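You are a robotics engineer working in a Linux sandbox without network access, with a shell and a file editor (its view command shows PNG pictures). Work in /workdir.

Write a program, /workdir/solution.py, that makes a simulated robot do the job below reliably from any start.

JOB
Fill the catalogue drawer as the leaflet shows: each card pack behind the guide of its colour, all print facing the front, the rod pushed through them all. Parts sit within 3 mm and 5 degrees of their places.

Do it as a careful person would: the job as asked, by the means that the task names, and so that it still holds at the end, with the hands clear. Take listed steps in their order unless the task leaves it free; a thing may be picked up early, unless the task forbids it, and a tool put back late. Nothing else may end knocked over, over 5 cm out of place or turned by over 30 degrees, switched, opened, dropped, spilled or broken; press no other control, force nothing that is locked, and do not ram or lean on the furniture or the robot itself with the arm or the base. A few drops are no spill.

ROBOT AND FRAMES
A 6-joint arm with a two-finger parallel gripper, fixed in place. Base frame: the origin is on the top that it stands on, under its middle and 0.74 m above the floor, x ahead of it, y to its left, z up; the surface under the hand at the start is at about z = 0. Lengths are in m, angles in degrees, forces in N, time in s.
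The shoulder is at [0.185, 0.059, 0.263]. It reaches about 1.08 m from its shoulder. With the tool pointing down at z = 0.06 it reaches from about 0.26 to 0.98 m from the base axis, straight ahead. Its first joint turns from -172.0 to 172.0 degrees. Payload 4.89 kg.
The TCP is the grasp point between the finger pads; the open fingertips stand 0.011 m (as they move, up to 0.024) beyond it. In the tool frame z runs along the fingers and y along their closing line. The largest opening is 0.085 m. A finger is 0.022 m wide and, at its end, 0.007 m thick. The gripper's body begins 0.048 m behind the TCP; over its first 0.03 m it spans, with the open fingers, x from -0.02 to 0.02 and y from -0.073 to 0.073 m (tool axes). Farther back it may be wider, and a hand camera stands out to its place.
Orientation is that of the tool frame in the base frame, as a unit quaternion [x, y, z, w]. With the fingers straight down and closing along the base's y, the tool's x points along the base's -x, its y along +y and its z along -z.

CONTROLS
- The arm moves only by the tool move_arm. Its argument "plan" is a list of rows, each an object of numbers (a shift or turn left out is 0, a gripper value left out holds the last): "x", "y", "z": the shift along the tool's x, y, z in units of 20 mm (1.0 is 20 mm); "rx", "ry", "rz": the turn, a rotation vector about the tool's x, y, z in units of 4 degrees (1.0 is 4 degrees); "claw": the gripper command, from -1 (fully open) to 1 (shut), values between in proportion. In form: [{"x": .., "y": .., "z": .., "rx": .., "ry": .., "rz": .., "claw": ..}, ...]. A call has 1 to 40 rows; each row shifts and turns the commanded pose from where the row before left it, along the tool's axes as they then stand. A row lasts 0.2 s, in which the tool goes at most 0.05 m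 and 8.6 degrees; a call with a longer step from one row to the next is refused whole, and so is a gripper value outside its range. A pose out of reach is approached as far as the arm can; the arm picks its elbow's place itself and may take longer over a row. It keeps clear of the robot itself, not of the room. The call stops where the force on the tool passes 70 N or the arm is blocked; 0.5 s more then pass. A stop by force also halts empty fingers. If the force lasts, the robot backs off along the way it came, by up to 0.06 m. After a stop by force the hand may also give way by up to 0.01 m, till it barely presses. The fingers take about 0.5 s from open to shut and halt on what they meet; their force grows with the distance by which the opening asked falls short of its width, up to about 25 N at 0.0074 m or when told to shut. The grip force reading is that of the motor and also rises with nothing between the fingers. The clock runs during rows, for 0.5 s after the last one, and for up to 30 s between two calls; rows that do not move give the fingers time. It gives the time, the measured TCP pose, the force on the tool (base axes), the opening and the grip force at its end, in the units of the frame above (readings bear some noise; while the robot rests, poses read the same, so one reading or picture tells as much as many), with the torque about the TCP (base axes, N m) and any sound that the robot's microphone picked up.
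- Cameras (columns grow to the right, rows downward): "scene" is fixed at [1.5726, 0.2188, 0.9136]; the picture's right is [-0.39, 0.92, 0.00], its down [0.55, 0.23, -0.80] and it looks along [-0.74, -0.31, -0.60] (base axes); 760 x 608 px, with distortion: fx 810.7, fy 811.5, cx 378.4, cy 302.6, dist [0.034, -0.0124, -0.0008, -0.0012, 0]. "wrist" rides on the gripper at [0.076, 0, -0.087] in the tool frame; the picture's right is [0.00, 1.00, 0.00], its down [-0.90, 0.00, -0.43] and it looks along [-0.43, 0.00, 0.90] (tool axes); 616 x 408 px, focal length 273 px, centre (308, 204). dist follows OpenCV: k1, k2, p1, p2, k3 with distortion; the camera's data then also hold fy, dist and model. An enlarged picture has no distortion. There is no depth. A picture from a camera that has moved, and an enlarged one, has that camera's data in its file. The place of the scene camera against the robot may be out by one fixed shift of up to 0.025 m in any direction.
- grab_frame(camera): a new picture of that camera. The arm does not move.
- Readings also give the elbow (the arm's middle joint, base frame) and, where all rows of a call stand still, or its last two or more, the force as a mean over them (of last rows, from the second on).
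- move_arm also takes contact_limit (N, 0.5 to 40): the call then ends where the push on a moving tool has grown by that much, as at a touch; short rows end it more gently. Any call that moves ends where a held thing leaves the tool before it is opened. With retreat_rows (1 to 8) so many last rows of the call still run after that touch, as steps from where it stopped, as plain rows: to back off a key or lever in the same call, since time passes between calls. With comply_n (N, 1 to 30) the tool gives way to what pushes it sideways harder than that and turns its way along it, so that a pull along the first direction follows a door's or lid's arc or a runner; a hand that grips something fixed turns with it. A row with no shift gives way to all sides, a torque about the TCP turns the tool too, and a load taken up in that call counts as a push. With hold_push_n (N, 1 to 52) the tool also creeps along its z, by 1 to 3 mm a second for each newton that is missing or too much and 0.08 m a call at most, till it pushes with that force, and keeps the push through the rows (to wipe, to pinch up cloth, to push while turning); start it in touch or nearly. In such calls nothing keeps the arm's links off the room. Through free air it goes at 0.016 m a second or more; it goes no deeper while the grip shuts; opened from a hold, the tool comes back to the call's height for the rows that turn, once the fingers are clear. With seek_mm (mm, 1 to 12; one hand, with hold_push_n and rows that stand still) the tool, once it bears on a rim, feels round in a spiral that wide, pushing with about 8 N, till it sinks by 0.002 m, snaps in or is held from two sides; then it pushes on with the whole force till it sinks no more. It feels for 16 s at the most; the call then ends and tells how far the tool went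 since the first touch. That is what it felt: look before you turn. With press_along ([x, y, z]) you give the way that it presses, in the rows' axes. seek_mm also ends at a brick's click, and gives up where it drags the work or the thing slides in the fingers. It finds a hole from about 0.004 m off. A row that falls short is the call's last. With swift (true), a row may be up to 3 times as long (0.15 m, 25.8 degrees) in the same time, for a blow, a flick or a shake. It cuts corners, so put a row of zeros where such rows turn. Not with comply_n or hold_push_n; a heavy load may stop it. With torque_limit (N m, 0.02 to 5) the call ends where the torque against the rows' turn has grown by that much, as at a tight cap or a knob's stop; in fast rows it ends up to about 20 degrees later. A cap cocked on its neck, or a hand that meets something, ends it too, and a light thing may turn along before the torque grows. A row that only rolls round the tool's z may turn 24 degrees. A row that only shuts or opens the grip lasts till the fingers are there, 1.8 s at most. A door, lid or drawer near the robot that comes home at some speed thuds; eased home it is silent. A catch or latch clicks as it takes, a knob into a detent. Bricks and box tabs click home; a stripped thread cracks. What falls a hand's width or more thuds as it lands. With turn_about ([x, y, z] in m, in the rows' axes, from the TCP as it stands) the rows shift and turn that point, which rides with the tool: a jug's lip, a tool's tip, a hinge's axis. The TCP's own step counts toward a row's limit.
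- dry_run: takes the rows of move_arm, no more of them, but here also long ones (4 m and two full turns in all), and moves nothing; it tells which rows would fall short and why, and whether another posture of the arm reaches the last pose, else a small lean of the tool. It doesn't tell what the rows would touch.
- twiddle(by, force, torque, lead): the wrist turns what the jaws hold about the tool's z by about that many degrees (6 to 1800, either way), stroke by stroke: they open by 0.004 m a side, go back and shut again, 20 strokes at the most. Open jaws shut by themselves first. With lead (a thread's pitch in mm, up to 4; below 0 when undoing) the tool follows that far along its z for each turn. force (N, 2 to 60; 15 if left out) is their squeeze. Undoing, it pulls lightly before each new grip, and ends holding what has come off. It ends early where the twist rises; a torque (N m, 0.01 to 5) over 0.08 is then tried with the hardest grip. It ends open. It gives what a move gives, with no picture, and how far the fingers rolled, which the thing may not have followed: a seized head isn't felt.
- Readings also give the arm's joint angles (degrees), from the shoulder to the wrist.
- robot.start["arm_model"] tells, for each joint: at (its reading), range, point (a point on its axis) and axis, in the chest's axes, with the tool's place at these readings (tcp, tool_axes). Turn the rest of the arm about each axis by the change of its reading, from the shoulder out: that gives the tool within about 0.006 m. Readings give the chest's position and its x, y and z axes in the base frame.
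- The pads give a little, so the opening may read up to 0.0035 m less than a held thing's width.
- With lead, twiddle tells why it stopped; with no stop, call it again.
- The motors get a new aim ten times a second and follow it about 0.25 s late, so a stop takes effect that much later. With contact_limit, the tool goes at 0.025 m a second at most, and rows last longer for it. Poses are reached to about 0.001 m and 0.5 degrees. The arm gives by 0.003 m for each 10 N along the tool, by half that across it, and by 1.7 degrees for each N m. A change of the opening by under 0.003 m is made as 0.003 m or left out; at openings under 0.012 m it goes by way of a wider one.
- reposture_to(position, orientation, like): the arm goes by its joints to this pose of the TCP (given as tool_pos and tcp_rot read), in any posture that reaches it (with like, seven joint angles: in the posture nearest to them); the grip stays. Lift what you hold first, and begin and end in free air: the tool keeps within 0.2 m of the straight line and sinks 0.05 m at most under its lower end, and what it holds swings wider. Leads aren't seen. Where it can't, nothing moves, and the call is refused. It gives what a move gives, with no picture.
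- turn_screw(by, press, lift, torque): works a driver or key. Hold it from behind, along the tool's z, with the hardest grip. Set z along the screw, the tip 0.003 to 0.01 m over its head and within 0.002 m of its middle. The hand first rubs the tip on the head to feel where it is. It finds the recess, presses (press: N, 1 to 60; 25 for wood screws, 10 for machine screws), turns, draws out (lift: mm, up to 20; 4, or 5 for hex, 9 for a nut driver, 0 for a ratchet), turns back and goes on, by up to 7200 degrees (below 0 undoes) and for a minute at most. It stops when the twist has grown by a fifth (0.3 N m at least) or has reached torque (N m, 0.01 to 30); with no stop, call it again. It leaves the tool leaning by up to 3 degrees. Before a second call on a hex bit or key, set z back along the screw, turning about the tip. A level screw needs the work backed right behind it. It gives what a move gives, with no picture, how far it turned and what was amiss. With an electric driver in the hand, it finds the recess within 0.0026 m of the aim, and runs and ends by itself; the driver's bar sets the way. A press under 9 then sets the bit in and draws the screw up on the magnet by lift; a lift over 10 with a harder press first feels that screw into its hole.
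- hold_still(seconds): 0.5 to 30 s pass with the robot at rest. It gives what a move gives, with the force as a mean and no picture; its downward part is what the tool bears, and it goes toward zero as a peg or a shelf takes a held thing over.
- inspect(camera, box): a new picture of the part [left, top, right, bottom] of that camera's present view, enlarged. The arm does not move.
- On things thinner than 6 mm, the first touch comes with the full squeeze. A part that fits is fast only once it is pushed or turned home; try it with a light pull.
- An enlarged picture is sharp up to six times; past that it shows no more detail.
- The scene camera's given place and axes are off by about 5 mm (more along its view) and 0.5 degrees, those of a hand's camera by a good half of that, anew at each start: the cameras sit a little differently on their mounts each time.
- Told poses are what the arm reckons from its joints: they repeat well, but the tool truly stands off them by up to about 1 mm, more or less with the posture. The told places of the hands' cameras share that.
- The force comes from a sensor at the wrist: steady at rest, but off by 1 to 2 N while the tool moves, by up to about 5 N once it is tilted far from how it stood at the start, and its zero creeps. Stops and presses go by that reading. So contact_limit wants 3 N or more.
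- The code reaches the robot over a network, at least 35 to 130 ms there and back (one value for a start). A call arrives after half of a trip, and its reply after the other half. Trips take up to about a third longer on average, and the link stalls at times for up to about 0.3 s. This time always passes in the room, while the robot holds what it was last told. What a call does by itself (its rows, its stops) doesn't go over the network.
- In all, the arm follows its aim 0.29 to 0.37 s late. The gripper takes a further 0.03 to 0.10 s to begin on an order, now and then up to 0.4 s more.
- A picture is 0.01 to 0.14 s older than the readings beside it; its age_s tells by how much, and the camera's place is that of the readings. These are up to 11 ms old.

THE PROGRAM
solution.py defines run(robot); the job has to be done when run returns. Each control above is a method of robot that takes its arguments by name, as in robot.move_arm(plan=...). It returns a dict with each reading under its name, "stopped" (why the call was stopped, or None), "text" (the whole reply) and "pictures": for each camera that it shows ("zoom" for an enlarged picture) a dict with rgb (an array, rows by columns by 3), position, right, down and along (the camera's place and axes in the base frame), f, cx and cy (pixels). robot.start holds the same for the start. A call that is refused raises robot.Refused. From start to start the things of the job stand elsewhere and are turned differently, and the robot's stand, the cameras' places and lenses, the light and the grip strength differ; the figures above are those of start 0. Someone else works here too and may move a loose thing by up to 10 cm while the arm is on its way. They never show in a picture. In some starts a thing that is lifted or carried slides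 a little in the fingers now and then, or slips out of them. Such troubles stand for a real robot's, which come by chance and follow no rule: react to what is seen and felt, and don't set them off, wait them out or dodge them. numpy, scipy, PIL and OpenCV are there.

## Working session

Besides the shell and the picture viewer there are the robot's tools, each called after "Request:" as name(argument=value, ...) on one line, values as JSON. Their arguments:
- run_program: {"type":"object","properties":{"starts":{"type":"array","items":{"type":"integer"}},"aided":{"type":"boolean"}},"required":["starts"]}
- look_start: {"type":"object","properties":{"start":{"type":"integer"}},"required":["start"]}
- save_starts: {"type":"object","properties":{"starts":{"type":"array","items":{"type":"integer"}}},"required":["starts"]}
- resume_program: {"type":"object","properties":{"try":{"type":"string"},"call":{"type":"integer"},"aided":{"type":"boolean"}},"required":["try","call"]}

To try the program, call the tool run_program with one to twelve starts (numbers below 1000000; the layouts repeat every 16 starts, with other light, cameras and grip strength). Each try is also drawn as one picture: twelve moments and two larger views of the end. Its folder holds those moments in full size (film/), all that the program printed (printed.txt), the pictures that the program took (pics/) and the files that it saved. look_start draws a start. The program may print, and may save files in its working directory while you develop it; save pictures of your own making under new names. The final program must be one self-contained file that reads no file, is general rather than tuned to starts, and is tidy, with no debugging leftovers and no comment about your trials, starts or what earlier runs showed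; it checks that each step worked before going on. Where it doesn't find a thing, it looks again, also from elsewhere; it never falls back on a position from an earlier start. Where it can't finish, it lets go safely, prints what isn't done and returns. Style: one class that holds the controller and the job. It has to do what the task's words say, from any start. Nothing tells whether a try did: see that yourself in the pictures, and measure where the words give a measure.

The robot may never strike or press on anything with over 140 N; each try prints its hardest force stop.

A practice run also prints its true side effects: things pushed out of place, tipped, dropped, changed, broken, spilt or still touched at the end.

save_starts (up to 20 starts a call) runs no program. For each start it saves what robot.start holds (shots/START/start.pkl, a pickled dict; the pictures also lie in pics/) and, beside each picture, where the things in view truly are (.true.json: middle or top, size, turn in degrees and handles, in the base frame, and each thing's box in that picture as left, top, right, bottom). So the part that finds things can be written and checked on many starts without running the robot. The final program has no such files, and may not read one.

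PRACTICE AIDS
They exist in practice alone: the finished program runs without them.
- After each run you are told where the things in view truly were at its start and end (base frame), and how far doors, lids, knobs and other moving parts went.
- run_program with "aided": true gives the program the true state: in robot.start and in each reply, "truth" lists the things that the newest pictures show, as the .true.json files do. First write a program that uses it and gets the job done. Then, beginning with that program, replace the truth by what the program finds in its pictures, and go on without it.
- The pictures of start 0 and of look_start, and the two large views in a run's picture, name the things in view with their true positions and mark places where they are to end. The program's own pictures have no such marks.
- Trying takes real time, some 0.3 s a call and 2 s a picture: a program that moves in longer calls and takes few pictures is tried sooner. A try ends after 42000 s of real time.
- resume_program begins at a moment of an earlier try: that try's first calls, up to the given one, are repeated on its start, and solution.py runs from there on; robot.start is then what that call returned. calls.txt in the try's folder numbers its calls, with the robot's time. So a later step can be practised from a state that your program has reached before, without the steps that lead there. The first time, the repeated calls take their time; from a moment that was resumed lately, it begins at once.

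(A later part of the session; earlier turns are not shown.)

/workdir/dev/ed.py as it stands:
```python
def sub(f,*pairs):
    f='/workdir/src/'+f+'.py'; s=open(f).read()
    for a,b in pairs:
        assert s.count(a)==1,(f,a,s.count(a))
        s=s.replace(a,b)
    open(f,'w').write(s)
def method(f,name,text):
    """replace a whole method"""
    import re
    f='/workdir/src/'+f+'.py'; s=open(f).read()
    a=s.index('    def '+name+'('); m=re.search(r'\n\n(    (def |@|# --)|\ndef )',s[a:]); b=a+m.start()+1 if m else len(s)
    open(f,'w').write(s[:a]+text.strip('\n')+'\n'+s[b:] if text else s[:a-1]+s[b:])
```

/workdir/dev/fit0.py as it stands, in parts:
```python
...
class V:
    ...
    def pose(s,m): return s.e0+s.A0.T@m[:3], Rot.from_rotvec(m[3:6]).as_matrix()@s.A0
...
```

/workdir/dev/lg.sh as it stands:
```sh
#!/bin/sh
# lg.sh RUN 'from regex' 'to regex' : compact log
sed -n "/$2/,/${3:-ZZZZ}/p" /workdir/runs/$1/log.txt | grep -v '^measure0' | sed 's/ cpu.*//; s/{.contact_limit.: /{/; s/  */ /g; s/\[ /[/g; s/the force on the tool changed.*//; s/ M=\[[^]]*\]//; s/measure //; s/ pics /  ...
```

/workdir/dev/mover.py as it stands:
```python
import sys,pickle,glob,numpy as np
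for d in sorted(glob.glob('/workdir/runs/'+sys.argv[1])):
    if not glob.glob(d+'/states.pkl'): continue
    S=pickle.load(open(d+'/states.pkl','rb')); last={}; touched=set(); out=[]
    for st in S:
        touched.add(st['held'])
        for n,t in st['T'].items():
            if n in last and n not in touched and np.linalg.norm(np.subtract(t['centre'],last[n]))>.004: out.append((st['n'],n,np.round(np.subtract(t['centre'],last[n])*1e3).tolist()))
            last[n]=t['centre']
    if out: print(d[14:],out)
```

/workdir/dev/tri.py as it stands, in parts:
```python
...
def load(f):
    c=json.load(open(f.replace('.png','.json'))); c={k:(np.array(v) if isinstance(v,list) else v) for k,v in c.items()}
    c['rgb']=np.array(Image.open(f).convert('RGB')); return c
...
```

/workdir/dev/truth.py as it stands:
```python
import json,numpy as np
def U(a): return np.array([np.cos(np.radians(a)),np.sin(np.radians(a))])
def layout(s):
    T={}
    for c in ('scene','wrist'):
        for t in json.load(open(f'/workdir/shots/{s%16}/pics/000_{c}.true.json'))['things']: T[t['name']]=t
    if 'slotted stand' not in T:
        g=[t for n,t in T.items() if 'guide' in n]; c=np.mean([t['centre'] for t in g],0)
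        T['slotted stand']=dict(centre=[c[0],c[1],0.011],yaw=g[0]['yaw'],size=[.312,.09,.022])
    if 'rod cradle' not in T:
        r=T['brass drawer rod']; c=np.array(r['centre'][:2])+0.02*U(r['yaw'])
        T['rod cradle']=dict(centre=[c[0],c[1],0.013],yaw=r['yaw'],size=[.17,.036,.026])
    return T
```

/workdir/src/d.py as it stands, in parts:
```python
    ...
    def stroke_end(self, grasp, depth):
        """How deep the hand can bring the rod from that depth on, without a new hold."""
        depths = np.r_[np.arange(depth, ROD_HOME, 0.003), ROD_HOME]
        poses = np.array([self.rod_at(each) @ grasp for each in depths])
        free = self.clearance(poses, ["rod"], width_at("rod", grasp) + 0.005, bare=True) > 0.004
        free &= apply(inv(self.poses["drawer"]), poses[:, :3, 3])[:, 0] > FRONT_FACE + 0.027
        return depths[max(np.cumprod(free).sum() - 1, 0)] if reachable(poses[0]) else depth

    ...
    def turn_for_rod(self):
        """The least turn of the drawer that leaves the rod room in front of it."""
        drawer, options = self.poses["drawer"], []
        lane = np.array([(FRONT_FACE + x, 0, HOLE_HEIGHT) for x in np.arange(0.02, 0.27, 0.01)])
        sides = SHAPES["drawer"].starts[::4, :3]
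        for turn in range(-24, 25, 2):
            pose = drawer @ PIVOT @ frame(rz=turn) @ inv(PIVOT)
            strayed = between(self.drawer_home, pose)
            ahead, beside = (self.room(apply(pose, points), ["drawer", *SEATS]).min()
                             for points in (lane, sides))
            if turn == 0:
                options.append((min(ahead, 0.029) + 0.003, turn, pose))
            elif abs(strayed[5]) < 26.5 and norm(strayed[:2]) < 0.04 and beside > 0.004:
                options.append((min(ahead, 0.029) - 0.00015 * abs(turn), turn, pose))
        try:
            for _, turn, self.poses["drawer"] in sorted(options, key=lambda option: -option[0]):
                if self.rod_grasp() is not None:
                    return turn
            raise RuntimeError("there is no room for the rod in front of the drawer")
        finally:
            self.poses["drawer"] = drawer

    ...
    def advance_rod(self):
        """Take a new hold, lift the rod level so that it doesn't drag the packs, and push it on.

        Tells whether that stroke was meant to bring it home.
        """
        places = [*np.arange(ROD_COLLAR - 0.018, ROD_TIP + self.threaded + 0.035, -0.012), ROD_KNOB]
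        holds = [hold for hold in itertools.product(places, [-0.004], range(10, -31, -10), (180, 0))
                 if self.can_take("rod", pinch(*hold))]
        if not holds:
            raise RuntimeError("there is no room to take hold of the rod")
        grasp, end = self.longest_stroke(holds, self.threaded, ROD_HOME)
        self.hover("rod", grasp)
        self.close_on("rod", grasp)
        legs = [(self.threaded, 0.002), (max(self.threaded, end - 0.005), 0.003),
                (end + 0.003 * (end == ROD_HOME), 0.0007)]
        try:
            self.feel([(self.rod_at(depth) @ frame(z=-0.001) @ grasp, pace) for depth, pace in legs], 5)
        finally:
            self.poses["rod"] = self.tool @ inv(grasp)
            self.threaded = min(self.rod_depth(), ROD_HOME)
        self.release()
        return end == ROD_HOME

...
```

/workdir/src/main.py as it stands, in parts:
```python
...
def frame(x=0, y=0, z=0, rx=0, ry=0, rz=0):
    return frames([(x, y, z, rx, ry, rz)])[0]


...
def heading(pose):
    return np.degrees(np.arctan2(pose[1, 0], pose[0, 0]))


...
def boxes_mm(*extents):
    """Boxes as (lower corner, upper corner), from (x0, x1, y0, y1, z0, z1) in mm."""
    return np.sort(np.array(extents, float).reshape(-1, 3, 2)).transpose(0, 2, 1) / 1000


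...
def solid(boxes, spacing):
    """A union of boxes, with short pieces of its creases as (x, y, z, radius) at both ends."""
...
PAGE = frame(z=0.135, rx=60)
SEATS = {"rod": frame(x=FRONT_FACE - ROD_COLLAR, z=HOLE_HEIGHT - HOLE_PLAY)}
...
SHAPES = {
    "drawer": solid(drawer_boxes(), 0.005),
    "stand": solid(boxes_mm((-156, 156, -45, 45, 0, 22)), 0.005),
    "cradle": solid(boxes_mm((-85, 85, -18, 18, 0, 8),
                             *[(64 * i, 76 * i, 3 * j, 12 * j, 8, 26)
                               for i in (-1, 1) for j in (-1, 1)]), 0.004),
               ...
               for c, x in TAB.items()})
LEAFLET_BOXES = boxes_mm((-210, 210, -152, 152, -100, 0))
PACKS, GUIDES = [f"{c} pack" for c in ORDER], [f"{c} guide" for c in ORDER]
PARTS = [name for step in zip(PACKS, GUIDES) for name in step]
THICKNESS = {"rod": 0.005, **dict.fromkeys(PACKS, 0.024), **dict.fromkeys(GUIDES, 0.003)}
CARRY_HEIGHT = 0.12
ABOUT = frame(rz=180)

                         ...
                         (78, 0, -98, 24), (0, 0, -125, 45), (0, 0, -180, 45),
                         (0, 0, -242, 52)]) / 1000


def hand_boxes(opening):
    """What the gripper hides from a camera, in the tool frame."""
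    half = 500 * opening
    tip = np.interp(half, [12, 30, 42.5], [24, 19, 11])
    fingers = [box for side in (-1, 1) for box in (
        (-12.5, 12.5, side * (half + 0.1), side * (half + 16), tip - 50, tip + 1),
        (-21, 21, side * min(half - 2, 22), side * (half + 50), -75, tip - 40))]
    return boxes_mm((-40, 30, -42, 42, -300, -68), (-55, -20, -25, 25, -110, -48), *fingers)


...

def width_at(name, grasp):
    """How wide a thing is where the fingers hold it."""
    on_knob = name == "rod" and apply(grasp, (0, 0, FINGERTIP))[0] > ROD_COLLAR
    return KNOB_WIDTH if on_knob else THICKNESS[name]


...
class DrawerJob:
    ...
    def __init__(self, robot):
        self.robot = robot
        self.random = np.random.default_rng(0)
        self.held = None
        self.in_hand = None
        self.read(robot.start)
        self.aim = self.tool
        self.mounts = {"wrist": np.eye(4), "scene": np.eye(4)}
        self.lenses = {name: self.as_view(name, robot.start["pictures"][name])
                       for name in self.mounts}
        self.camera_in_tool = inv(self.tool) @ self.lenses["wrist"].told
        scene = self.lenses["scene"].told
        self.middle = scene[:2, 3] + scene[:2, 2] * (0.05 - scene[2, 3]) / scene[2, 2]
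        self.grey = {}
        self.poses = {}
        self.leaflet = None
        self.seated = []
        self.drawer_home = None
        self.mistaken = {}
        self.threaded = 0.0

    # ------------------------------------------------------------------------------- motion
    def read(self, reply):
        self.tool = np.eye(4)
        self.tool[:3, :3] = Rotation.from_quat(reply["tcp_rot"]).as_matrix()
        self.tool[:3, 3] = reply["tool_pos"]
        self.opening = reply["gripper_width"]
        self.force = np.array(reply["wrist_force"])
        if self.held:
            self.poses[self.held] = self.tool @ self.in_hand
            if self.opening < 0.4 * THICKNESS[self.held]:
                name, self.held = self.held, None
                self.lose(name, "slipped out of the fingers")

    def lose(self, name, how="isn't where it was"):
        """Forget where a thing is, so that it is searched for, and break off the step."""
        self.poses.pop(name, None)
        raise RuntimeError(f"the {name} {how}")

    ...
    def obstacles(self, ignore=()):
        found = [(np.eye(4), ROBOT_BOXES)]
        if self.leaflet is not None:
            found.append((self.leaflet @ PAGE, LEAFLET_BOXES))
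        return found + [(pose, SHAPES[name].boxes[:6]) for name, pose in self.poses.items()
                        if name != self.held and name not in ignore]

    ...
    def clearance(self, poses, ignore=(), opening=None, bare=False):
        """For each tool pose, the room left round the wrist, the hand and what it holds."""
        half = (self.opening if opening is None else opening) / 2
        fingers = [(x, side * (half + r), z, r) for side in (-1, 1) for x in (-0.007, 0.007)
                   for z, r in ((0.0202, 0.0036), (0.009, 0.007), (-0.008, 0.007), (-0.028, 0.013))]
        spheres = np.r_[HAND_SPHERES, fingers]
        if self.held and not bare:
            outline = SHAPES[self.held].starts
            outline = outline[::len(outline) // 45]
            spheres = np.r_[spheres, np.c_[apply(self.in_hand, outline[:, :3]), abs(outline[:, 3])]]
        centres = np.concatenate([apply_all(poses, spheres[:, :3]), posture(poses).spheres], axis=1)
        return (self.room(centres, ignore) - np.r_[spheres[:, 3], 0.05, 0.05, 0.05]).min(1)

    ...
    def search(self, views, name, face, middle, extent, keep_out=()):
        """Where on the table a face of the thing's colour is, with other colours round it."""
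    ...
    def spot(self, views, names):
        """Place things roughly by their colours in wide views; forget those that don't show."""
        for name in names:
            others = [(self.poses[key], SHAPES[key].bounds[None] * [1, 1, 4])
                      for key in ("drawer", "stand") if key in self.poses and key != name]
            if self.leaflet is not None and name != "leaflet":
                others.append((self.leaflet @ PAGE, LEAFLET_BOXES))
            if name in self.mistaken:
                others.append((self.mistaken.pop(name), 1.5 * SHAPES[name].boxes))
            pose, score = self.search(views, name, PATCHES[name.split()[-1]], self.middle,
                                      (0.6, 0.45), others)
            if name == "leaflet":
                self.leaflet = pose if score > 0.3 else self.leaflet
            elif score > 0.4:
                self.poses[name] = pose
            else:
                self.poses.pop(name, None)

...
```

View /workdir/runs/028_start47/film.png

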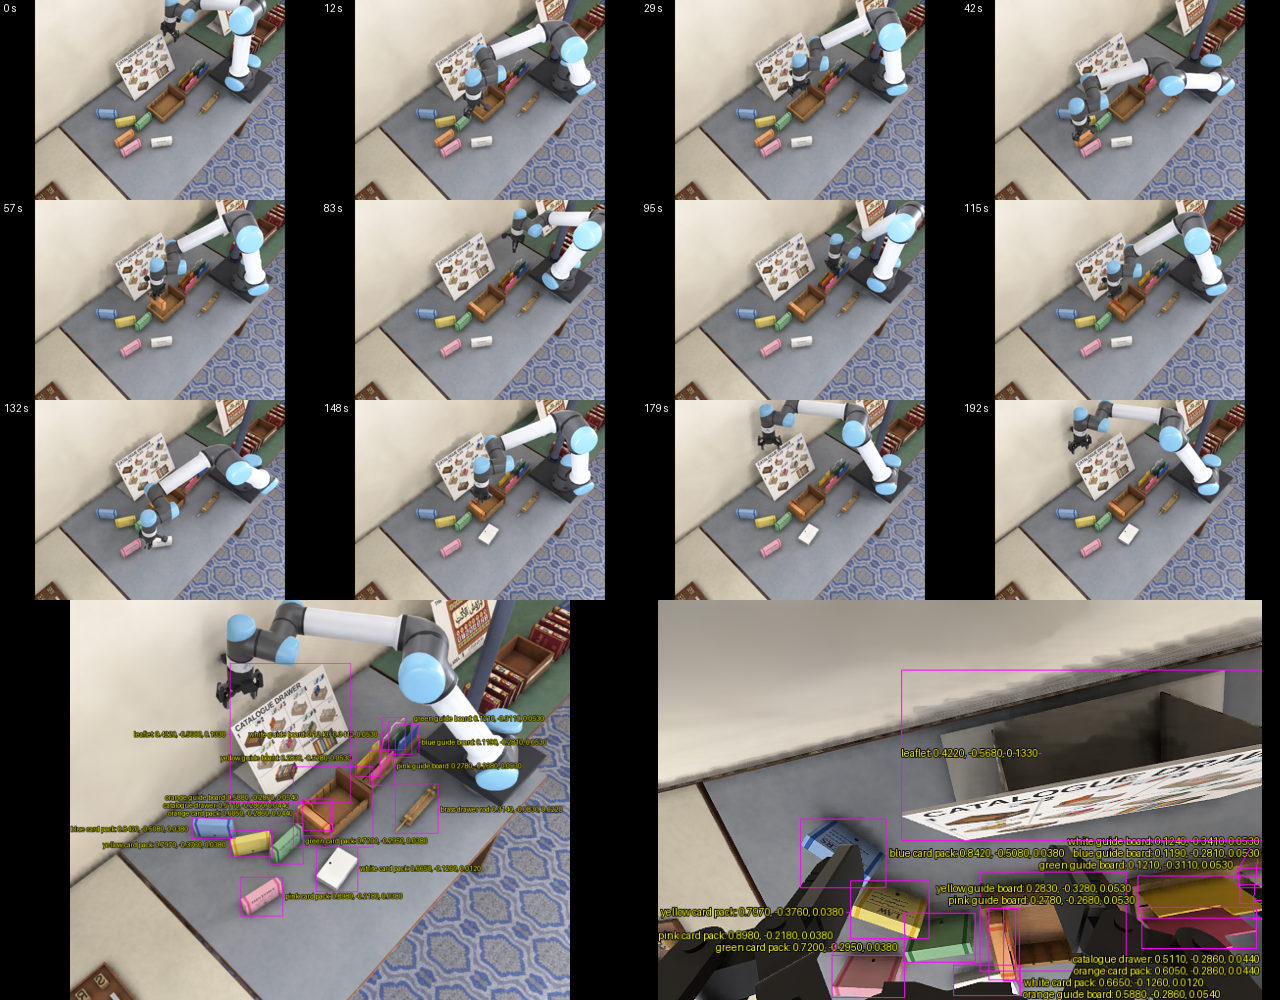

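```bash
cd /workdir && python3 dev/mover.py '028*'; dev/lg.sh 028_start61 '> push_rod_home' | cut -c1-135 | grep -v '^ #.*move [0-9]* p=' | grep -v '^drawer' | head -36; dev/lg.sh 028_start53 '> get_bearings' | grep -B5 "^! locate_pack\|^! .*drawer isn" | cut -c1-140 | head -30; grep -h 'left the tool\|! file_part.*slipped' -B1 runs/028*/log.txt | grep '#' | grep 'w=0' | cut -c1-150
```

```text
028_start44 [(357, 'drawer', [-3.0, -28.0, 0.0])]
028_start45 [(390, 'drawer', [-2.0, 17.0, 0.0])]
028_start46 [(328, 'drawer', [-1.0, 5.0, 0.0])]
028_start47 [(87, 'white pack', [-77.0, -13.0, -26.0])]
028_start49 [(87, 'white pack', [-44.0, 25.0, -26.0])]
028_start52 [(376, 'drawer', [-2.0, 7.0, 0.0])]
028_start53 [(156, 'blue pack', [-8.0, 1.0, 0.0]), (423, 'drawer', [-3.0, 17.0, 0.0])]
028_start57 [(338, 'drawer', [-6.0, 18.0, 0.0])]
028_start59 [(338, 'drawer', [-3.0, 7.0, 0.0])]
028_start60 [(365, 'drawer', [-3.0, -27.0, 0.0])]
028_start61 [(362, 'drawer', [-2.0, 16.0, 0.0])]
> push_rod_home [] (after call 394)
> gauge_rod [] (after call 394)
rod [396, 398] match 0.78 moved [0.03 -0.76 -0.22 0. 0.03 0.74] ERR [-0.1 -0.4 -0.4] yaw 0.1 tilt 15
> advance_rod [] (after call 399)
CLOSE rod [82.2 0. -4. ] along [-0.17 0. -0.98] dir -1.0
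 #402 t=692 move 8 {4} p=[312.7 -297.2 32.4] w=14.0 F=[0.9, 0.5, -0.3] 
 #404 t=700 move 34 {5} p=[380.6 -312.1 36.6] w=4.4 F=[0.1, 0.4, -1.7] 
 feel True vs seat [41.35 -0.32 0.07 0.03 0.04 -0.08]
> release [] (after call 404)
< advance_rod False
> gauge_rod [] (after call 407)
rod [409, 411] match 0.85 moved [0.26 -0.64 0.27 0. -0.03 0.19] ERR [0.7 0.3 0.4] yaw 0.6 tilt 15
> advance_rod [] (after call 412)
CLOSE rod [124. 0. -4.] along [0. 0. -1.] dir -1.0
 #415 t=718 move 8 {4} p=[344.3 -303.6 36.6] w=24.8 F=[0.4, 0.5, 0.1] 
 #417 t=720 move 4 {5} p=[344.3 -303.6 36.6] w=15.6 F=[0.5, 0.4, 0.1] 
 feel True vs seat [40.94 -1.03 -0.12 -0.02 0.11 0.08]
> release [] (after call 417)
< advance_rod False
> gauge_rod [] (after call 420)
rod [422, 424] match 0.84 moved [0.64 -0.83 0.55 -0. -0.1 0.14] ERR [0.7 0.5 0.7] yaw 0.6 tilt 15
> advance_rod [] (after call 425)
CLOSE rod [124. 0. -4.] along [0.17 0. -0.98] dir -1.0
 #428 t=737 move 9 {4} p=[347.5 -304.6 36.6] w=25.6 F=[0.1, 0.1, 1.1] 
 #430 t=740 move 4 {5} p=[347.4 -304.6 36.6] w=15.6 F=[0.2, 0.3, 1.2] 
 feel True vs seat [41.91 -0.14 -0.31 0.09 -0.15 -0.2 ]
> release [] (after call 430)
< advance_rod False
> gauge_rod [] (after call 433)
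rod [435, 437] match 0.85 moved [-0.4 -1.07 0.4 0. -0.11 0.61] ERR [0.8 0.7 0.6] yaw 1.0 tilt 15
> advance_rod [] (after call 438)
CLOSE rod [124. 0. -4.] along [0.17 0. -0.98] dir -1.0
 #441 t=757 move 8 {4} p=[347.9 -305.4 37.5] w=25.2 F=[0.1, 1.0, 1.1] stopped in row 8: 
! advance_rod: RuntimeError("the rod is in the fingers' way")
! push_rod_home: RuntimeError("the rod is in the fingers' way")
> push_rod_home [] (after call 442)
> locate_pack ['orange pack'] (after call 20)
 #21 t=41 move 20 p=[912. -284.8 181.8] w=85.2 F=[0.0, -0.2, 0.5] 
 #23 t=45 move 17 p=[897.7 -319.5 181.4] w=85.2 F=[-0.5, -0.3, 0.2] 
orange pack [22, 24] match 0.03 moved [-0.29 6.93 -0.02 -0. -0. -0.09] ERR [59.8 42.1 -0.5] yaw 29.9 tilt 0
orange pack [22, 24] match 0.04 moved [7.86 1.25 -0.04 -0. -0.01 -1.29] ERR [69.7 43.5 -0.5] yaw 28.7 tilt 0
! locate_pack: RuntimeError("the orange pack isn't where it was")
--
drawer [241, 243] match 0.09 moved [-1.98 4.41 0.01 -0.01 -0.01 -0.28] ERR [-118.1 -12.8 0. ] yaw 13.1 tilt 0
drawer [241, 243] match 0.29 moved [-57.84 -1.58 0.64 -0.09 -0.1 -13.27] ERR [-46.8 3.7 0.6] yaw 0.1 tilt 0
drawer [241, 243] match 0.27 moved [-21.9 -6.05 1.02 -0.09 0.09 -13.29] ERR [-66.4 5.3 1. ] yaw 0.1 tilt 0
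drawer [241, 243] match 0.29 moved [-23.73 -1.64 0.78 -0.1 -0.01 -13.3 ] ERR [-47. 3.7 0.8] yaw 0.1 tilt 0
drawer [241, 243] match 0.10 moved [-2.99 13.45 0.1 0.01 -0.05 6.73] ERR [-115.8 -21.6 0.1] yaw 20.1 tilt 0
! locate_drawer: RuntimeError("the drawer isn't where it was")
! locate_pack: RuntimeError("the drawer isn't where it was")
! file_part: RuntimeError("the drawer isn't where it was")
  #81 t=149 move 7  p=[ 661.1 -154.   212.8] w=0.0 F=[1.1, 0.4, -1.2] M=[-0.08, 0.16, 0.0] stopped in row 7: the held thing left the tool; the command
  #208 t=377 move 5  p=[ 730.6 -419.8  111.3] w=0.0 F=[0.5, 0.7, 0.1] M=[-0.12, 0.08, -0.01] stopped in row 5: the held thing left the tool; the comma
  #82 t=145 move 18  p=[ 666.4 -192.   213.7] w=0.0 F=[0.8, 0.5, 0.0] M=[-0.04, 0.11, 0.0] stopped in row 9: the held thing left the tool; the command
  #82 t=153 move 12  p=[ 666.8 -214.   213. ] w=0.0 F=[0.5, 0.7, 0.3] M=[-0.1, 0.08, 0.0] stopped in row 5: the held thing left the tool; the commande
  #274 t=459 move 5  p=[ 767.4 -291.2  112.2] w=0.0 F=[-0.6, -0.5, -0.8] M=[0.08, -0.11, -0.02] stopped in row 5: the held thing left the tool; the co
  #321 t=541 move 5  p=[ 155.2 -304.2  135.6] w=0.0 F=[-0.1, -0.9, -1.3] M=[0.14, -0.03, -0.03] stopped in row 5: the held thing left the tool; the co
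  #151 t=288 move 5  p=[ 838.9 -500.4  111.9] w=0.0 F=[-0.1, -1.0, 0.1] M=[0.18, -0.02, -0.03] stopped in row 5: the held thing left the tool; the com
  #227 t=434 move 5  p=[ 735.2 -412.5  111.4] w=0.0 F=[0.1, -0.3, -0.5] M=[0.07, 0.0, -0.04] stopped in row 5: the held thing left the tool; the comma
  #51 t=95 move 5  p=[ 187.8 -427.8  134.4] w=0.0 F=[0.3, 0.0, -0.4] M=[-0.01, 0.05, -0.01] stopped in row 5: the held thing left the tool; the comman
  #51 t=94 move 5  p=[ 220.3 -383.9  134.2] w=0.0 F=[0.3, -0.2, -0.2] M=[0.03, 0.03, -0.01] stopped in row 5: the held thing left the tool; the comman
```

```bash
cd /workdir && cat > /tmp/wall.py <<'EOF'
import pickle,json,glob,numpy as np,cv2
ims=[]
for s in (0,3,7,9,10,12,14,15):
    st=pickle.load(open(f'shots/{s}/start.pkl','rb')); p=st['pictures']['scene']
    R=np.array([p['right'],p['down'],p['along']]); c=np.array(p['position'])
    mid=c[:2]+R[2,:2]*(0.05-c[2])/R[2,2]
    xs=np.arange(-0.3,1.3,0.004); ys=np.arange(0.35,-0.9,-0.004)
    P=np.stack([*np.meshgrid(xs,ys),np.zeros((len(ys),len(xs)))],-1)
    L=(P-c)@R.T; uv=(L[...,:2]/L[...,2:]*p['f']+[p['cx'],p['cy']]).astype(np.float32)
    im=cv2.remap(np.asarray(p['rgb']),uv,None,cv2.INTER_LINEAR)[...,::-1].copy()
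    px=lambda x,y:(int((x+.3)/.004),int((.35-y)/.004))
    cv2.rectangle(im,px(mid[0]-.55,mid[1]-.4),px(mid[0]+.5,mid[1]+.35),(0,0,255),1)
    T=json.load(open(glob.glob(f'shots/{s}/pics/*scene*.true.json')[0])); T=T if isinstance(T,list) else T.get('things',T)
    lf=[t for t in T if t['name']=='leaflet']
    print(s,mid.round(3),[(t['centre'],t['yaw']) for t in lf])
    cv2.putText(im,str(s),(5,20),0,.7,(0,255,255),2); ims.append(im)
cv2.imwrite('/tmp/wall.png',np.vstack([np.hstack(ims[:4]),np.hstack(ims[4:])]))
EOF
python3 /tmp/wall.py
```

```text
0 [ 0.5  -0.23] [([0.546, -0.515, 0.133], -178.0)]
3 [ 0.436 -0.203] []
7 [ 0.477 -0.324] []
9 [ 0.521 -0.312] [([0.55, -0.618, 0.133], 179.0)]
10 [ 0.482 -0.256] []
12 [ 0.543 -0.309] [([0.523, -0.603, 0.133], -180.0)]
14 [ 0.494 -0.276] []
15 [ 0.534 -0.242] []
```

View /tmp/wall.png

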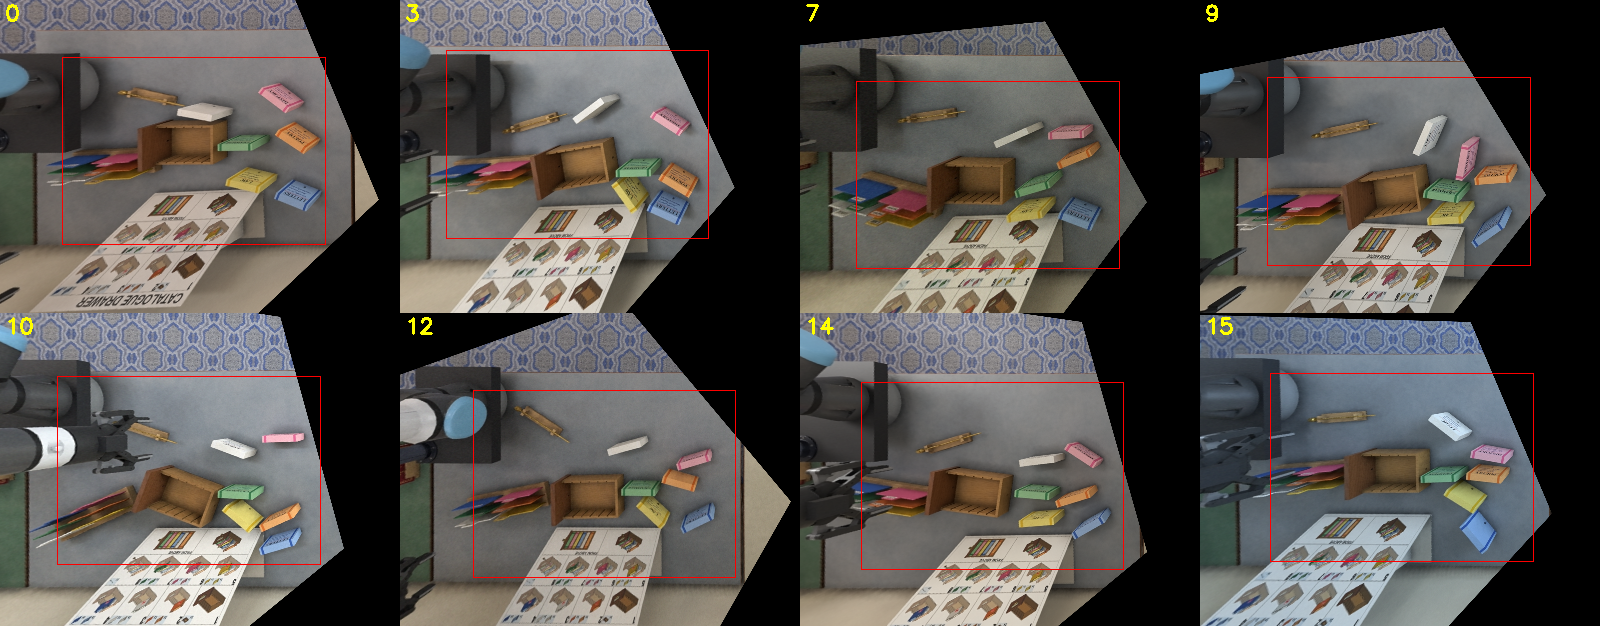

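```bash
cd /workdir && grep 'search orange\|search drawer' runs/028_start53/log.txt | cut -c1-130; python3 - <<'EOF'
import pickle
S=pickle.load(open('runs/028_start53/states.pkl','rb'))
print([(s['n'],s['T'].get('orange pack',{}).get('centre')) for s in S[:22:3]])
print(S[10]['T']['orange pack'])
EOF
cat dev/off.py; grep -h '^search' runs/02[48]*/log.txt | python3 -c "
import sys,re,numpy as np
for l in sys.stdin:
    m=re.search(r'ERR \[(.*?)\]',l)
    if m and np.hypot(*map(float,m.group(1).split()[:2]))>22: print(re.sub(' +',' ',l[:110]))
"
```

```text
search drawer score 0.99 at [ 495.96 -332.22    0.  ] ERR [10.  -2.2 -0. ] yaw 180.0 tilt 0 cpu 0.3
search orange pack score 0.50 at [ 961.77 -286.77    0.  ] ERR [64.8 37.2 -0.5] yaw 30.0 tilt 0 cpu 0.2
search drawer score 0.99 at [ 475.88 -333.08    0.  ] ERR [-10.1  -3.1   0. ] yaw 2.0 tilt 0 cpu 0.3
search orange pack score 0.98 at [ 893.14 -324.87    0.  ] ERR [-3.9 -0.9 -0.5] yaw -178.7 tilt 0 cpu 0.2
search drawer score 0.81 at [ 485.2 -323.6    0. ] ERR [-0.8  6.4  0. ] yaw 0.3 tilt 0 cpu 0.3
search drawer score 0.81 at [ 390.01 -335.1     0.  ] ERR [-96.   -5.1   0. ] yaw -166.6 tilt 0 cpu 0.3
search drawer score 0.82 at [ 470.29 -336.56    0.  ] ERR [-15.7  -6.6   0. ] yaw 2.4 tilt 0 cpu 0.2
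[(4, [0.897, -0.324, 0.038]), (10, [0.897, -0.324, 0.038]), (15, [0.897, -0.324, 0.038]), (20, [0.897, -0.324, 0.038]), (29, [0.897, -0.324, 0.038]), (35, [0.897, -0.324, 0.038]), (40, [0.897, -0.324, 0.038]), (47, [0.897, -0.324, 0.038])]
{'name': 'orange card pack', 'centre': [0.897, -0.324, 0.038], 'size': [0.125, 0.024, 0.075], 'yaw': 13.0, 'tilt': 0, 'foot_top_z': [0.0, 0.075]}
import sys,os,glob,json,pickle,numpy as np,cv2,importlib.util
os.system('cd /workdir; cat src/[a-z].py > src/main.py')
sys.path[:0]=['/workdir/src','/workdir/dev']
from main import *
import main
from PIL import Image
from truth import layout
np.set_printoptions(suppress=True,linewidth=220,precision=2)
NAMES = {"catalogue drawer": "drawer", "brass drawer rod": "rod", "rod cradle": "cradle", "slotted stand": "stand", "leaflet": "leaflet"}
for _c in ORDER: NAMES[_c + " card pack"] = _c + " pack"; NAMES[_c + " guide board"] = _c + " guide"
def MM(v): return np.round(np.asarray(v) * [1e3, 1e3, 1e3, 1, 1, 1], 2)
def tpose(name,t):
    p=frame(*t['centre'],rz=t['yaw'])
    if name=='leaflet': p=p@frame(y=-0.021)
    if name=='leaflet' or name in('drawer','stand','cradle') or ('pack' in name and t['centre'][2]<0.04): p[2,3]=0; return p
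    return p@frame(z=-SHAPES[name].bounds.mean(0)[2])
def true_poses(s): return {NAMES[n]:tpose(NAMES[n],t) for n,t in layout(s).items() if n in NAMES}
def pic(f):
    c=json.load(open(f[:-4]+'.json')); c['rgb']=np.array(Image.open(f).convert('RGB')); return c
class Run:
    def __init__(s,d):
        s.d=d=glob.glob(f'/workdir/runs/{d}')[0]; s.start=int(d.split('start')[-1].split('_')[0])
        s.states={st['n']:st for st in pickle.load(open(d+'/states.pkl','rb'))}
        s.job=j=DrawerJob.__new__(DrawerJob); j.random=np.random.default_rng(0)
        s.at(min(s.states))
        j.lenses={c:j.as_view(c,pic(sorted(glob.glob(f'{d}/pics/*_{c}.png'))[0])) for c in('wrist','scene')}
        s.true=true_poses(s.start)
    def at(s,n):
        for k,v in s.states[n].items():
            if k not in('n','camera','T'): setattr(s.job,k,v.copy() if hasattr(v,'copy') else v)
        s.T=s.states[n]['T']; return s.job
    def file(s,n):
        fs=sorted(glob.glob(f'{s.d}/pics/*.png'),key=lambda f:int(os.path.basename(f).split('_')[0]))
        return fs[len(fs)-len(s.states)+sorted(s.states).index(n)]
    def view(s,n):
        j=s.job; keep=j.tool,j.opening; st=s.states[n]; j.tool,j.opening=st['tool'],st['opening']
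        p=pic(s.file(n)); v=j.as_view(st['camera'],p); v.raw=p['rgb']; v.n=n; j.tool,j.opening=keep
        if st['camera']=='wrist': j.camera_in_tool=inv(st['tool'])@v.told
        return v
    def views(s,*ns): return [s.view(n) for n in ns]
def overlay(j,v,items=()):
    im=np.ascontiguousarray(v.raw.copy())
    for name,pose in items:
        a,b=j.visible_edges(v,name,pose)
        for p in project(v,apply(inv(j.eye(v))@pose,a)): cv2.circle(im,tuple(int(x) for x in np.round(p*16)),14,(0,255,255),-1,cv2.LINE_AA,4)
    return im
def show(ims,cols=2,out='/tmp/o.png',scale=1):
    h=max(i.shape[0] for i in ims);w=max(i.shape[1] for i in ims);rows=-(-len(ims)//cols)
    W=np.zeros((h*rows,w*cols,3),np.uint8)
    for k,i in enumerate(ims): W[k//cols*h:k//cols*h+i.shape[0],k%cols*w:k%cols*w+i.shape[1]]=i
    if scale!=1: W=cv2.resize(W,None,fx=scale,fy=scale,interpolation=cv2.INTER_AREA)
    Image.fromarray(W).save(out)
search leaflet score 0.45 at [ 527.51 -511.44 0. ] ERR [-18. -17.4 -0. ] yaw -0.7 tilt 0 cpu 0.2

search leaflet score 0.43 at [ 439.25 -572.07 0. ] ERR [-97.7 -23.8 -0. ] yaw 8.4 tilt 0 cpu 0.2

search leaflet score 0.45 at [ 485.54 -580.33 0. ] ERR [ -6.2 -21.3 0. ] yaw -2.8 tilt 0 cpu 0.4

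search drawer score 0.85 at [ 468.71 -348.19 0. ] ERR [-48.3 11.8 0. ] yaw -5.9 tilt 0 cpu 0.3

search white pack score 0.82 at [ 550.01 -704.66 0. ] ERR [-115. -578.7 25.5] yaw -126.1 tilt 90 cpu 0.
search white pack score 0.71 at [ 383.37 -491.98 0. ] ERR [-302.6 -352. 25.5] yaw 48.4 tilt 90 cpu 0.9

search white pack score 0.75 at [ 441.15 -677.62 0. ] ERR [-244.9 -537.6 25.5] yaw -54.3 tilt 90 cpu 0.9
search stand score 0.81 at [ 829.68 -361.2 0. ] ERR [647.7 -10.2 -0. ] yaw 20.9 tilt 0 cpu 0.3

search orange pack score 0.50 at [ 961.77 -286.77 0. ] ERR [64.8 37.2 -0.5] yaw 30.0 tilt 0 cpu 0.2

search yellow pack score 0.68 at [ 698.85 -407.03 0. ] ERR [-37.2 5. -0.5] yaw 2.7 tilt 0 cpu 0.2

search green pack score 0.85 at [ 726.31 -358.94 0. ] ERR [-25.7 0.1 -0.5] yaw -4.9 tilt 0 cpu 0.2

search drawer score 0.81 at [ 390.01 -335.1 0. ] ERR [-96. -5.1 0. ] yaw -166.6 tilt 0 cpu 0.3
```

```bash
cd /workdir && python3 - <<'EOF'
import pickle
st=pickle.load(open('shots/0/start.pkl','rb'))
m=st['arm_model']
print({k:(v if k!='joints' else '') for k,v in m.items()} if isinstance(m,dict) else '')
for j in (m['joints'] if 'joints' in m else []): print(j)
EOF
cat /tmp/t.py /tmp/t3.py; grep -l 'search stand score 0.81 at \[ 829' runs/*/log.txt
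```

```text
{'at': [-64.61, 5.66, 0.0, 101.82, 107.55, 90.03, -64.71], 'range': [[-170.0, 170.0], [-95.0, 112.0], [0.0, 0.0], [2.0, 164.0], [-66.0, 273.0], [-170.0, 170.0], [-175.0, 175.0]], 'point': [[0.06, 0.0, 0.0], [0.1847, 0.0592, 0.0], [0.1847, 0.0592, 0.0], [0.0843, -0.0349, 0.423], [0.2446, -0.3727, 0.3052], [0.3594, -0.3182, 0.3052], [0.4023, -0.4087, 0.2053]], 'axis': [[0.0, 0.0, 1.0], [0.9034, 0.4288, 0.0], [0.0, 0.0, 0.0], [0.9034, 0.4288, 0.0], [-0.9034, -0.4288, 0.0], [-0.4288, 0.9034, -0.0012], [0.0, -0.0013, -1.0]], 'slides': [False, False, False, False, False, False, False], 'tcp': [0.4023, -0.4089, 0.0633], 'tool_axes': [[-1.0, -0.0017, 0.0], [-0.0017, 1.0, -0.0013], [0.0, -0.0013, -1.0]]}
import sys,time; sys.path.insert(0,'/workdir/dev')
from off import *
r=Run('007_start0'); j=r.at(16)
for s in range(16):
    T=true_poses(s); j.leaflet=T.pop('leaflet',None); j.poses=T; out=[]; t=time.time()
    for c in ORDER:
        for n in (c+' pack',c+' guide'):
            try:
                g=j.choose_grasp(n); tip=apply(g,(0,0,FINGERTIP)); tl=np.degrees(np.arcsin(g[0,2]))
                if 'pack' in n or abs(tl)>1: out.append(f"{n[:2]}{n.split()[1][0]} {tip[0]*1e3:.0f}/{tl:.0f}")
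            except RuntimeError: out.append(n.upper()+' NONE')
            j.poses[n]=j.poses['drawer']@SEATS[n]
    print(s,out,round(time.time()-t,1))
import sys,time; sys.path.insert(0,'/workdir/dev')
from off import *
r=Run('014_start25'); j=r.at(20)
for s in range(16):
    T=true_poses(s); j.leaflet=T.pop('leaflet',None); j.poses=T; t=time.time(); j.held=None; j.seated=PARTS
    seat=lambda: T.update({n:T['drawer']@SEATS[n] for n in PARTS})
    seat(); j.drawer_home=T['drawer']; gaps=[]; seq=[]
    def go(goal):
        j.aim=j.tool=goal
        if j.held: T[j.held]=goal@j.in_hand
        return True
    def travel(goal):
        path=j.route(goal); pp=np.concatenate([sweep(a,b,.003) for a,b in zip([j.aim,*path],path)]); gaps.append(round(j.clearance(pp).min()*1e3)); go(goal)
    D=lambda g:(round(apply(g,(0,0,FINGERTIP))[0]*1e3),round(np.degrees(np.arcsin(g[0,2]))),int(np.sign(g[0,0])))
    def close_on(n,g): j.held=n; j.in_hand=inv(g); j.opening=width_at(n,g); go(T[n]@g); seq.append(D(g))
    def release(): j.held=None; seq.append(round(j.threaded*1e3)); go(j.within_reach(raised(j.aim,.16)))
    j.travel=travel; j.check_hold=lambda:0; j.close_on=close_on; j.release=release; j.feel=lambda legs,l=4:go(legs[-1][0]); j.grip=lambda o:setattr(j,'opening',o)
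    try:
        turn=j.turn_for_rod(); T['drawer']=T['drawer']@PIVOT@frame(rz=turn)@inv(PIVOT); seat(); g=j.rod_grasp()
        close_on('rod',g)
        hs=np.arange(0.012,0.05,0.002); h=hs[j.clearance(np.array([raised(j.aim,z) for z in hs])).argmax()]; j.aim=raised(j.aim,h)
        j.show_rod(); w=j.way_to_hole(); travel(w[0]); gaps.append(("way",round(j.clearance(w).min()*1e3)))
        j.threaded=j.stroke_end(g,ROD_READY); go(j.rod_at(j.threaded)@g); release()
        while j.threaded<ROD_HOME-.001 and len(seq)<10:
            T['rod']=j.resting_rod(); j.advance_rod()
        print(s,turn,seq,gaps,round(time.time()-t,1))
    except RuntimeError as e: print(s,e,seq,gaps)
runs/028_start53/log.txt
```

```bash
cd /workdir && cp -r src src_v28 && mv src/d.py src/e.py && cat > /tmp/e.py <<'EOF'
import sys; sys.path.insert(0,'/workdir/dev')
from ed import *
sub('a',
('''LEAFLET_BOXES = boxes_mm((-210, 210, -152, 152, -100, 0))
''','''LEAFLET_BOXES = boxes_mm((-210, 210, -152, 152, -100, 0))
# The table's frame lies under the leaflet, which stands with its back to the wall.
WALL_BOXES = boxes_mm((-1500, 1500, 100, 900, -100, 1500))
TABLE_EDGE = -0.71
SHAPES["table"] = solid(boxes_mm((-900, 900, 1000 * TABLE_EDGE, 900, -30, 0)), 0.01)
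'''),
('''def hand_boxes(opening):
    """What the gripper hides from a camera, in the tool frame."""
    half = 500 * opening
    tip = np.interp(half, [12, 30, 42.5], [24, 19, 11])
''','''def fingertip(opening):
    """How far the fingertips stand beyond the TCP; they swing on links."""
    return np.sqrt(0.05715 ** 2 - (opening / 2 - 0.0062) ** 2) - 0.0331


def hand_boxes(opening):
    """What the gripper hides from a camera, in the tool frame."""
    half, tip = 500 * opening, 1000 * fingertip(opening)
'''),
('''def width_at(name, grasp):
    """How wide a thing is where the fingers hold it."""
''','''def width_at(name, grasp):
    """How wide a thing is where the fingers hold it."""
    if abs(grasp[2, 1]) > 0.7:
        return SHAPES[name].boxes[0, 1, 2]
'''),
('''        self.leaflet = None
''','''        self.leaflet = None
        self.table = None
'''),
('''        self.mistaken = {}
''','''        self.mistaken = {}
        self.last_seen = {}
'''),
('''            if self.opening < 0.4 * THICKNESS[self.held]:''','''            if self.opening < 0.4 * width_at(self.held, inv(self.in_hand)):'''),
('''        self.poses.pop(name, None)
        raise RuntimeError(f"the {name} {how}")''','''        if name in self.poses:
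            self.last_seen[name] = self.poses.pop(name)
        raise RuntimeError(f"the {name} {how}")'''),
('''            found.append((self.leaflet @ PAGE, LEAFLET_BOXES))
''','''            found += [(self.leaflet @ PAGE, LEAFLET_BOXES), (self.table, WALL_BOXES)]
            found += [(self.table, SHAPES["table"].boxes)] * ("table" not in ignore)
'''),
('''        half = (self.opening if opening is None else opening) / 2
        fingers = [(x, side * (half + r), z, r) for side in (-1, 1) for x in (-0.007, 0.007)
                   for z, r in ((0.0202, 0.0036), (0.009, 0.007), (-0.008, 0.007), (-0.028, 0.013))]
''','''        opening = self.opening if opening is None else opening
        fingers = [(x, side * (opening / 2 + r), fingertip(opening) - back, r)
                   for side in (-1, 1) for x in (-0.007, 0.007) for back, r in FINGER_SPHERES]
'''),
('''                         (0, 0, -242, 52)]) / 1000
''','''                         (0, 0, -242, 52)]) / 1000
# Spheres along a finger, as (distance from its tip, radius).
FINGER_SPHERES = np.array([(3.6, 3.6), (14.8, 7), (31.8, 7), (51.8, 13), (70, 16)]) / 1000
'''),
)
sub('b',('''                others.append((self.leaflet @ PAGE, LEAFLET_BOXES))
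''','''                others += [(self.leaflet @ PAGE, LEAFLET_BOXES), (self.table, WALL_BOXES)]
'''),
('''                self.leaflet = pose if score > 0.3 else self.leaflet
''','''                if score < 0.3:
                    raise RuntimeError("the leaflet isn't to be seen")
                self.leaflet = pose
                self.table = frame(*pose[:2, 3], rz=90 * round(heading(pose) / 90))
'''))
sub('e',('''["drawer", *SEATS]).min()''','''["table", "drawer", *SEATS]).min()'''),
('''        free = self.clearance(poses, ["rod"], width_at("rod", grasp) + 0.005, bare=True) > 0.004
''','''        gaps = self.clearance(poses, ["rod"], width_at("rod", grasp) + 0.005, bare=True)
        free = gaps > min(0.004, gaps[0] - 0.0005)
'''),
('range(10, -31, -10)','range(30, -31, -10)'))
EOF
python3 /tmp/e.py; touch src/d.py
sed -i "s/j.leaflet=T.pop('leaflet',None);/j.leaflet=T.pop('leaflet'); j.table=frame(*j.leaflet[:2,3]+[0,.01],rz=180);/" /tmp/t.py /tmp/t3.py; python3 /tmp/t.py; python3 /tmp/t3.py
```

```text
0 ['orp 0/0', 'whp 0/0', 'blp 42/0', 'yep 0/0', 'pip 0/0', 'grp -38/0'] 0.5
0 0 [(2, 5, -1), 78, (58, 0, -1), 156, (124, 0, -1), 222, (124, -10, -1), 226] [26, 27, ('way', 5), 34, 32, 14] 3.6Traceback (most recent call last):
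  File "/tmp/t.py", line 5, in <module>
    T=true_poses(s); j.leaflet=T.pop('leaflet'); j.table=frame(*j.leaflet[:2,3]+[0,.01],rz=180); j.poses=T; out=[]; t=time.time()
                               ~~~~~^^^^^^^^^^^
KeyError: 'leaflet'
Traceback (most recent call last):
  File "/tmp/t3.py", line 5, in <module>
    T=true_poses(s); j.leaflet=T.pop('leaflet'); j.table=frame(*j.leaflet[:2,3]+[0,.01],rz=180); j.poses=T; t=time.time(); j.held=None; j.seated=PARTS
                               ~~~~~^^^^^^^^^^^
KeyError: 'leaflet'
```

```bash
cd /workdir && cat dev/truth.py | head -20; python3 - <<'EOF'
import pickle,glob,json
L={}
for d in glob.glob('runs/*/states.pkl'):
    s=int(d.split('start')[-1].split('/')[0])%16
    T=pickle.load(open(d,'rb'))[-1].get('T',{})
    if 'leaflet' in T: L[s]=T['leaflet']
print(sorted(L)); json.dump(L,open('dev/leaflets.json','w'))
EOF
sed -i "s|^def true_poses(s): .*|_LF=json.load(open('/workdir/dev/leaflets.json'))\ndef true_poses(s): return {NAMES[n]:tpose(NAMES[n],t) for n,t in {**({'leaflet':_LF[str(s%16)]} if str(s%16) in _LF else {}),**layout(s)}.items() if n in NAMES}|" dev/off.py;  python3 /tmp/t.py; python3 /tmp/t3.py
```

```text
import json,numpy as np
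def U(a): return np.array([np.cos(np.radians(a)),np.sin(np.radians(a))])
def layout(s):
    T={}
    for c in ('scene','wrist'):
        for t in json.load(open(f'/workdir/shots/{s%16}/pics/000_{c}.true.json'))['things']: T[t['name']]=t
    if 'slotted stand' not in T:
        g=[t for n,t in T.items() if 'guide' in n]; c=np.mean([t['centre'] for t in g],0)
        T['slotted stand']=dict(centre=[c[0],c[1],0.011],yaw=g[0]['yaw'],size=[.312,.09,.022])
    if 'rod cradle' not in T:
        r=T['brass drawer rod']; c=np.array(r['centre'][:2])+0.02*U(r['yaw'])
        T['rod cradle']=dict(centre=[c[0],c[1],0.013],yaw=r['yaw'],size=[.17,.036,.026])
    return T
[0, 1, 2, 3, 4, 5, 6, 7, 8, 9, 10, 11, 12, 13, 14, 15]
0 ['orp 0/0', 'whp 0/0', 'blp 42/0', 'yep 0/0', 'pip 0/0', 'grp -38/0'] 0.5
1 ['orp 0/0', 'whp 0/0', 'blp -38/0', 'yep 0/0', 'pip 0/0', 'grp -38/0'] 0.6
2 ['orp 0/0', 'whp 0/0', 'whg 0/10', 'blp 38/0', 'yep 0/0', 'pip 0/0', 'grp -38/0'] 0.5
3 ['orp 0/0', 'whp 0/0', 'whg 0/20', 'blp -38/0', 'blg -42/15', 'yep 0/0', 'pip 0/0', 'grp -38/0', 'grg -42/15'] 0.7
4 ['orp 0/0', 'whp 0/0', 'blp -38/0', 'yep 0/0', 'pip 0/0', 'grp -38/0'] 0.5
5 ['orp 0/0', 'whp 0/0', 'blp 42/-5', 'yep 0/0', 'pip 0/0', 'grp -38/0'] 0.5
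6 ['orp 0/0', 'whp 0/0', 'whg 0/15', 'blp 38/0', 'blg -42/5', 'yep 0/0', 'pip 0/0', 'grp -38/0', 'grg -42/5'] 0.5
7 ['orp 0/0', 'whp 0/0', 'whg 0/5', 'blp 38/0', 'yep 0/0', 'pip 0/0', 'grp -38/0'] 0.5
8 ['orp 0/0', 'whp 0/0', 'whg 0/25', 'blp 38/0', 'blg -42/20', 'yep 0/0', 'pip 0/0', 'grp -38/0', 'grg -42/15'] 0.6
9 ['orp 0/0', 'whp 0/0', 'blp 42/-20', 'yep 0/0', 'pip 0/0', 'grp -38/0'] 0.5
10 ['orp 0/0', 'whp 0/0', 'whg 0/10', 'blp 38/0', 'blg -42/10', 'yep 0/0', 'pip 0/0', 'grp -38/0', 'grg -42/5'] 0.5
11 ['orp 0/0', 'whp 0/0', 'whg 0/10', 'blp 38/0', 'blg -42/5', 'yep 0/0', 'pip 0/0', 'grp -38/0', 'grg -42/5'] 0.6
12 ['orp 0/0', 'whp 0/0', 'whg 0/5', 'blp 45/0', 'blg -42/5', 'yep 0/0', 'pip 0/0', 'grp -38/0'] 0.5
13 ['orp 0/0', 'whp 0/0', 'blp 38/0', 'yep 0/0', 'pip 0/0', 'grp -38/0'] 0.6
14 ['orp 0/0', 'whp 0/0', 'whg 0/15', 'blp 50/0', 'blg -42/10', 'yep 0/0', 'pip 0/0', 'grp -38/0', 'grg -42/10'] 0.6
15 ['orp 0/0', 'whp 0/0', 'blp -38/0', 'yep 0/0', 'pip 0/0', 'grp -38/0'] 0.5
0 0 [(2, 5, -1), 78, (58, 0, -1), 156, (124, 0, -1), 222, (124, -10, -1), 226] [26, 27, ('way', 5), 34, 32, 14] 3.6
1 -6 [(10, 5, -1), 87, (82, 0, -1), 180, (124, -10, -1), 226] [22, 27, ('way', 7), 35, 31] 3.0
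2 -18 [(42, 20, 1), 72, (124, 20, 1), 153, (82, 0, -1), 180, (124, 0, -1), 222, (124, -10, -1), 226] [22, 23, ('way', 5), 27, 35, 32, 14] 2.7
3 16 [(-22, 30, -1), 63, (124, -10, -1), 226] [6, 23, ('way', -30), 31] 4.8
4 -6 [(2, 5, -1), 78, (82, 0, -1), 180, (124, -10, -1), 226] [19, 27, ('way', 5), 35, 31] 2.6
5 -10 [(18, 0, -1), 117, (124, 0, -1), 222, (124, -10, -1), 226] [32, 27, ('way', 7), 32, 14] 3.3
6 0 [(42, 20, 1), 72, (124, 20, 1), 153, (124, 0, -1), 222, (124, -10, -1), 226] [20, 26, ('way', 7), 30, 32, 14] 2.6
7 -4 [(42, 20, 1), 72, (124, -10, -1), 226] [11, 26, ('way', 7), 11] 2.9
8 2 [(10, 5, -1), 87, (124, -10, -1), 226] [21, 26, ('way', 7), 31] 4.9
9 -14 [(26, 5, -1), 102, (124, -10, -1), 226] [23, 26, ('way', 7), 31] 3.4
10 0 [(2, 5, -1), 78, (82, 0, -1), 180, (124, -10, -1), 226] [24, 27, ('way', 7), 35, 31] 3.0
11 -6 [(18, 0, -1), 114, (124, -10, -1), 226] [5, 26, ('way', 7), 25] 3.1
12 18 [(34, 20, 1), 63, (124, -10, -1), 226] [13, 25, ('way', 7), 31] 2.8
13 -12 [(34, 5, -1), 111, (124, -10, -1), 226] [23, 26, ('way', 7), 31] 3.2
14 -4 [(18, 0, -1), 117, (124, 0, -1), 222, (124, -10, -1), 226] [23, 27, ('way', 7), 32, 14] 3.2
15 -20 [(42, 15, 1), 78, (70, 0, -1), 168, (124, 0, -1), 222, (124, -10, -1), 226] [32, 26, ('way', 7), 35, 32, 14] 2.9
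```

```bash
cd /workdir && sed 's/for s in range(16)/for s in [3]/; s/gaps.append(("way".*$/print((j.clearance(w)*1e3).round(), (j.clearance(w,bare=True)*1e3).round(), posture(w).first[[0,-1]], posture(w).spheres[0], T["drawer"][:2,3], j.leaflet[:2,3])/' /tmp/t3.py > /tmp/t3b.py; python3 /tmp/t3b.py; grep 'CLOSE rod\|turn_drawer' runs/024_start35/log.txt
```

```text
[ 43.  38.  34.  30.  25.  22.  18.  16.  15.  15.  15.  15.  12.   9.   6.   2.  -3.  -8. -13. -18. -23. -28. -30. -30.] [ 66.  61.  57.  52.  47.  42.  38.  33.  29.  25.  20.  16.  12.   9.   6.   2.  -3.  -8. -13. -18. -23. -28. -30. -30.] [-66.65 -66.66] [[ 0.18 -0.31  0.35]
 [ 0.25 -0.28  0.35]
 [ 0.31 -0.25  0.35]] [ 0.44 -0.3 ] [ 0.46 -0.54]
3 16 [(-22, 30, -1), 63, (124, -10, -1), 226] [5, 23, 31] 5.4
> turn_drawer [16] (after call 340)
> turn_drawer [2] (after call 351)
```

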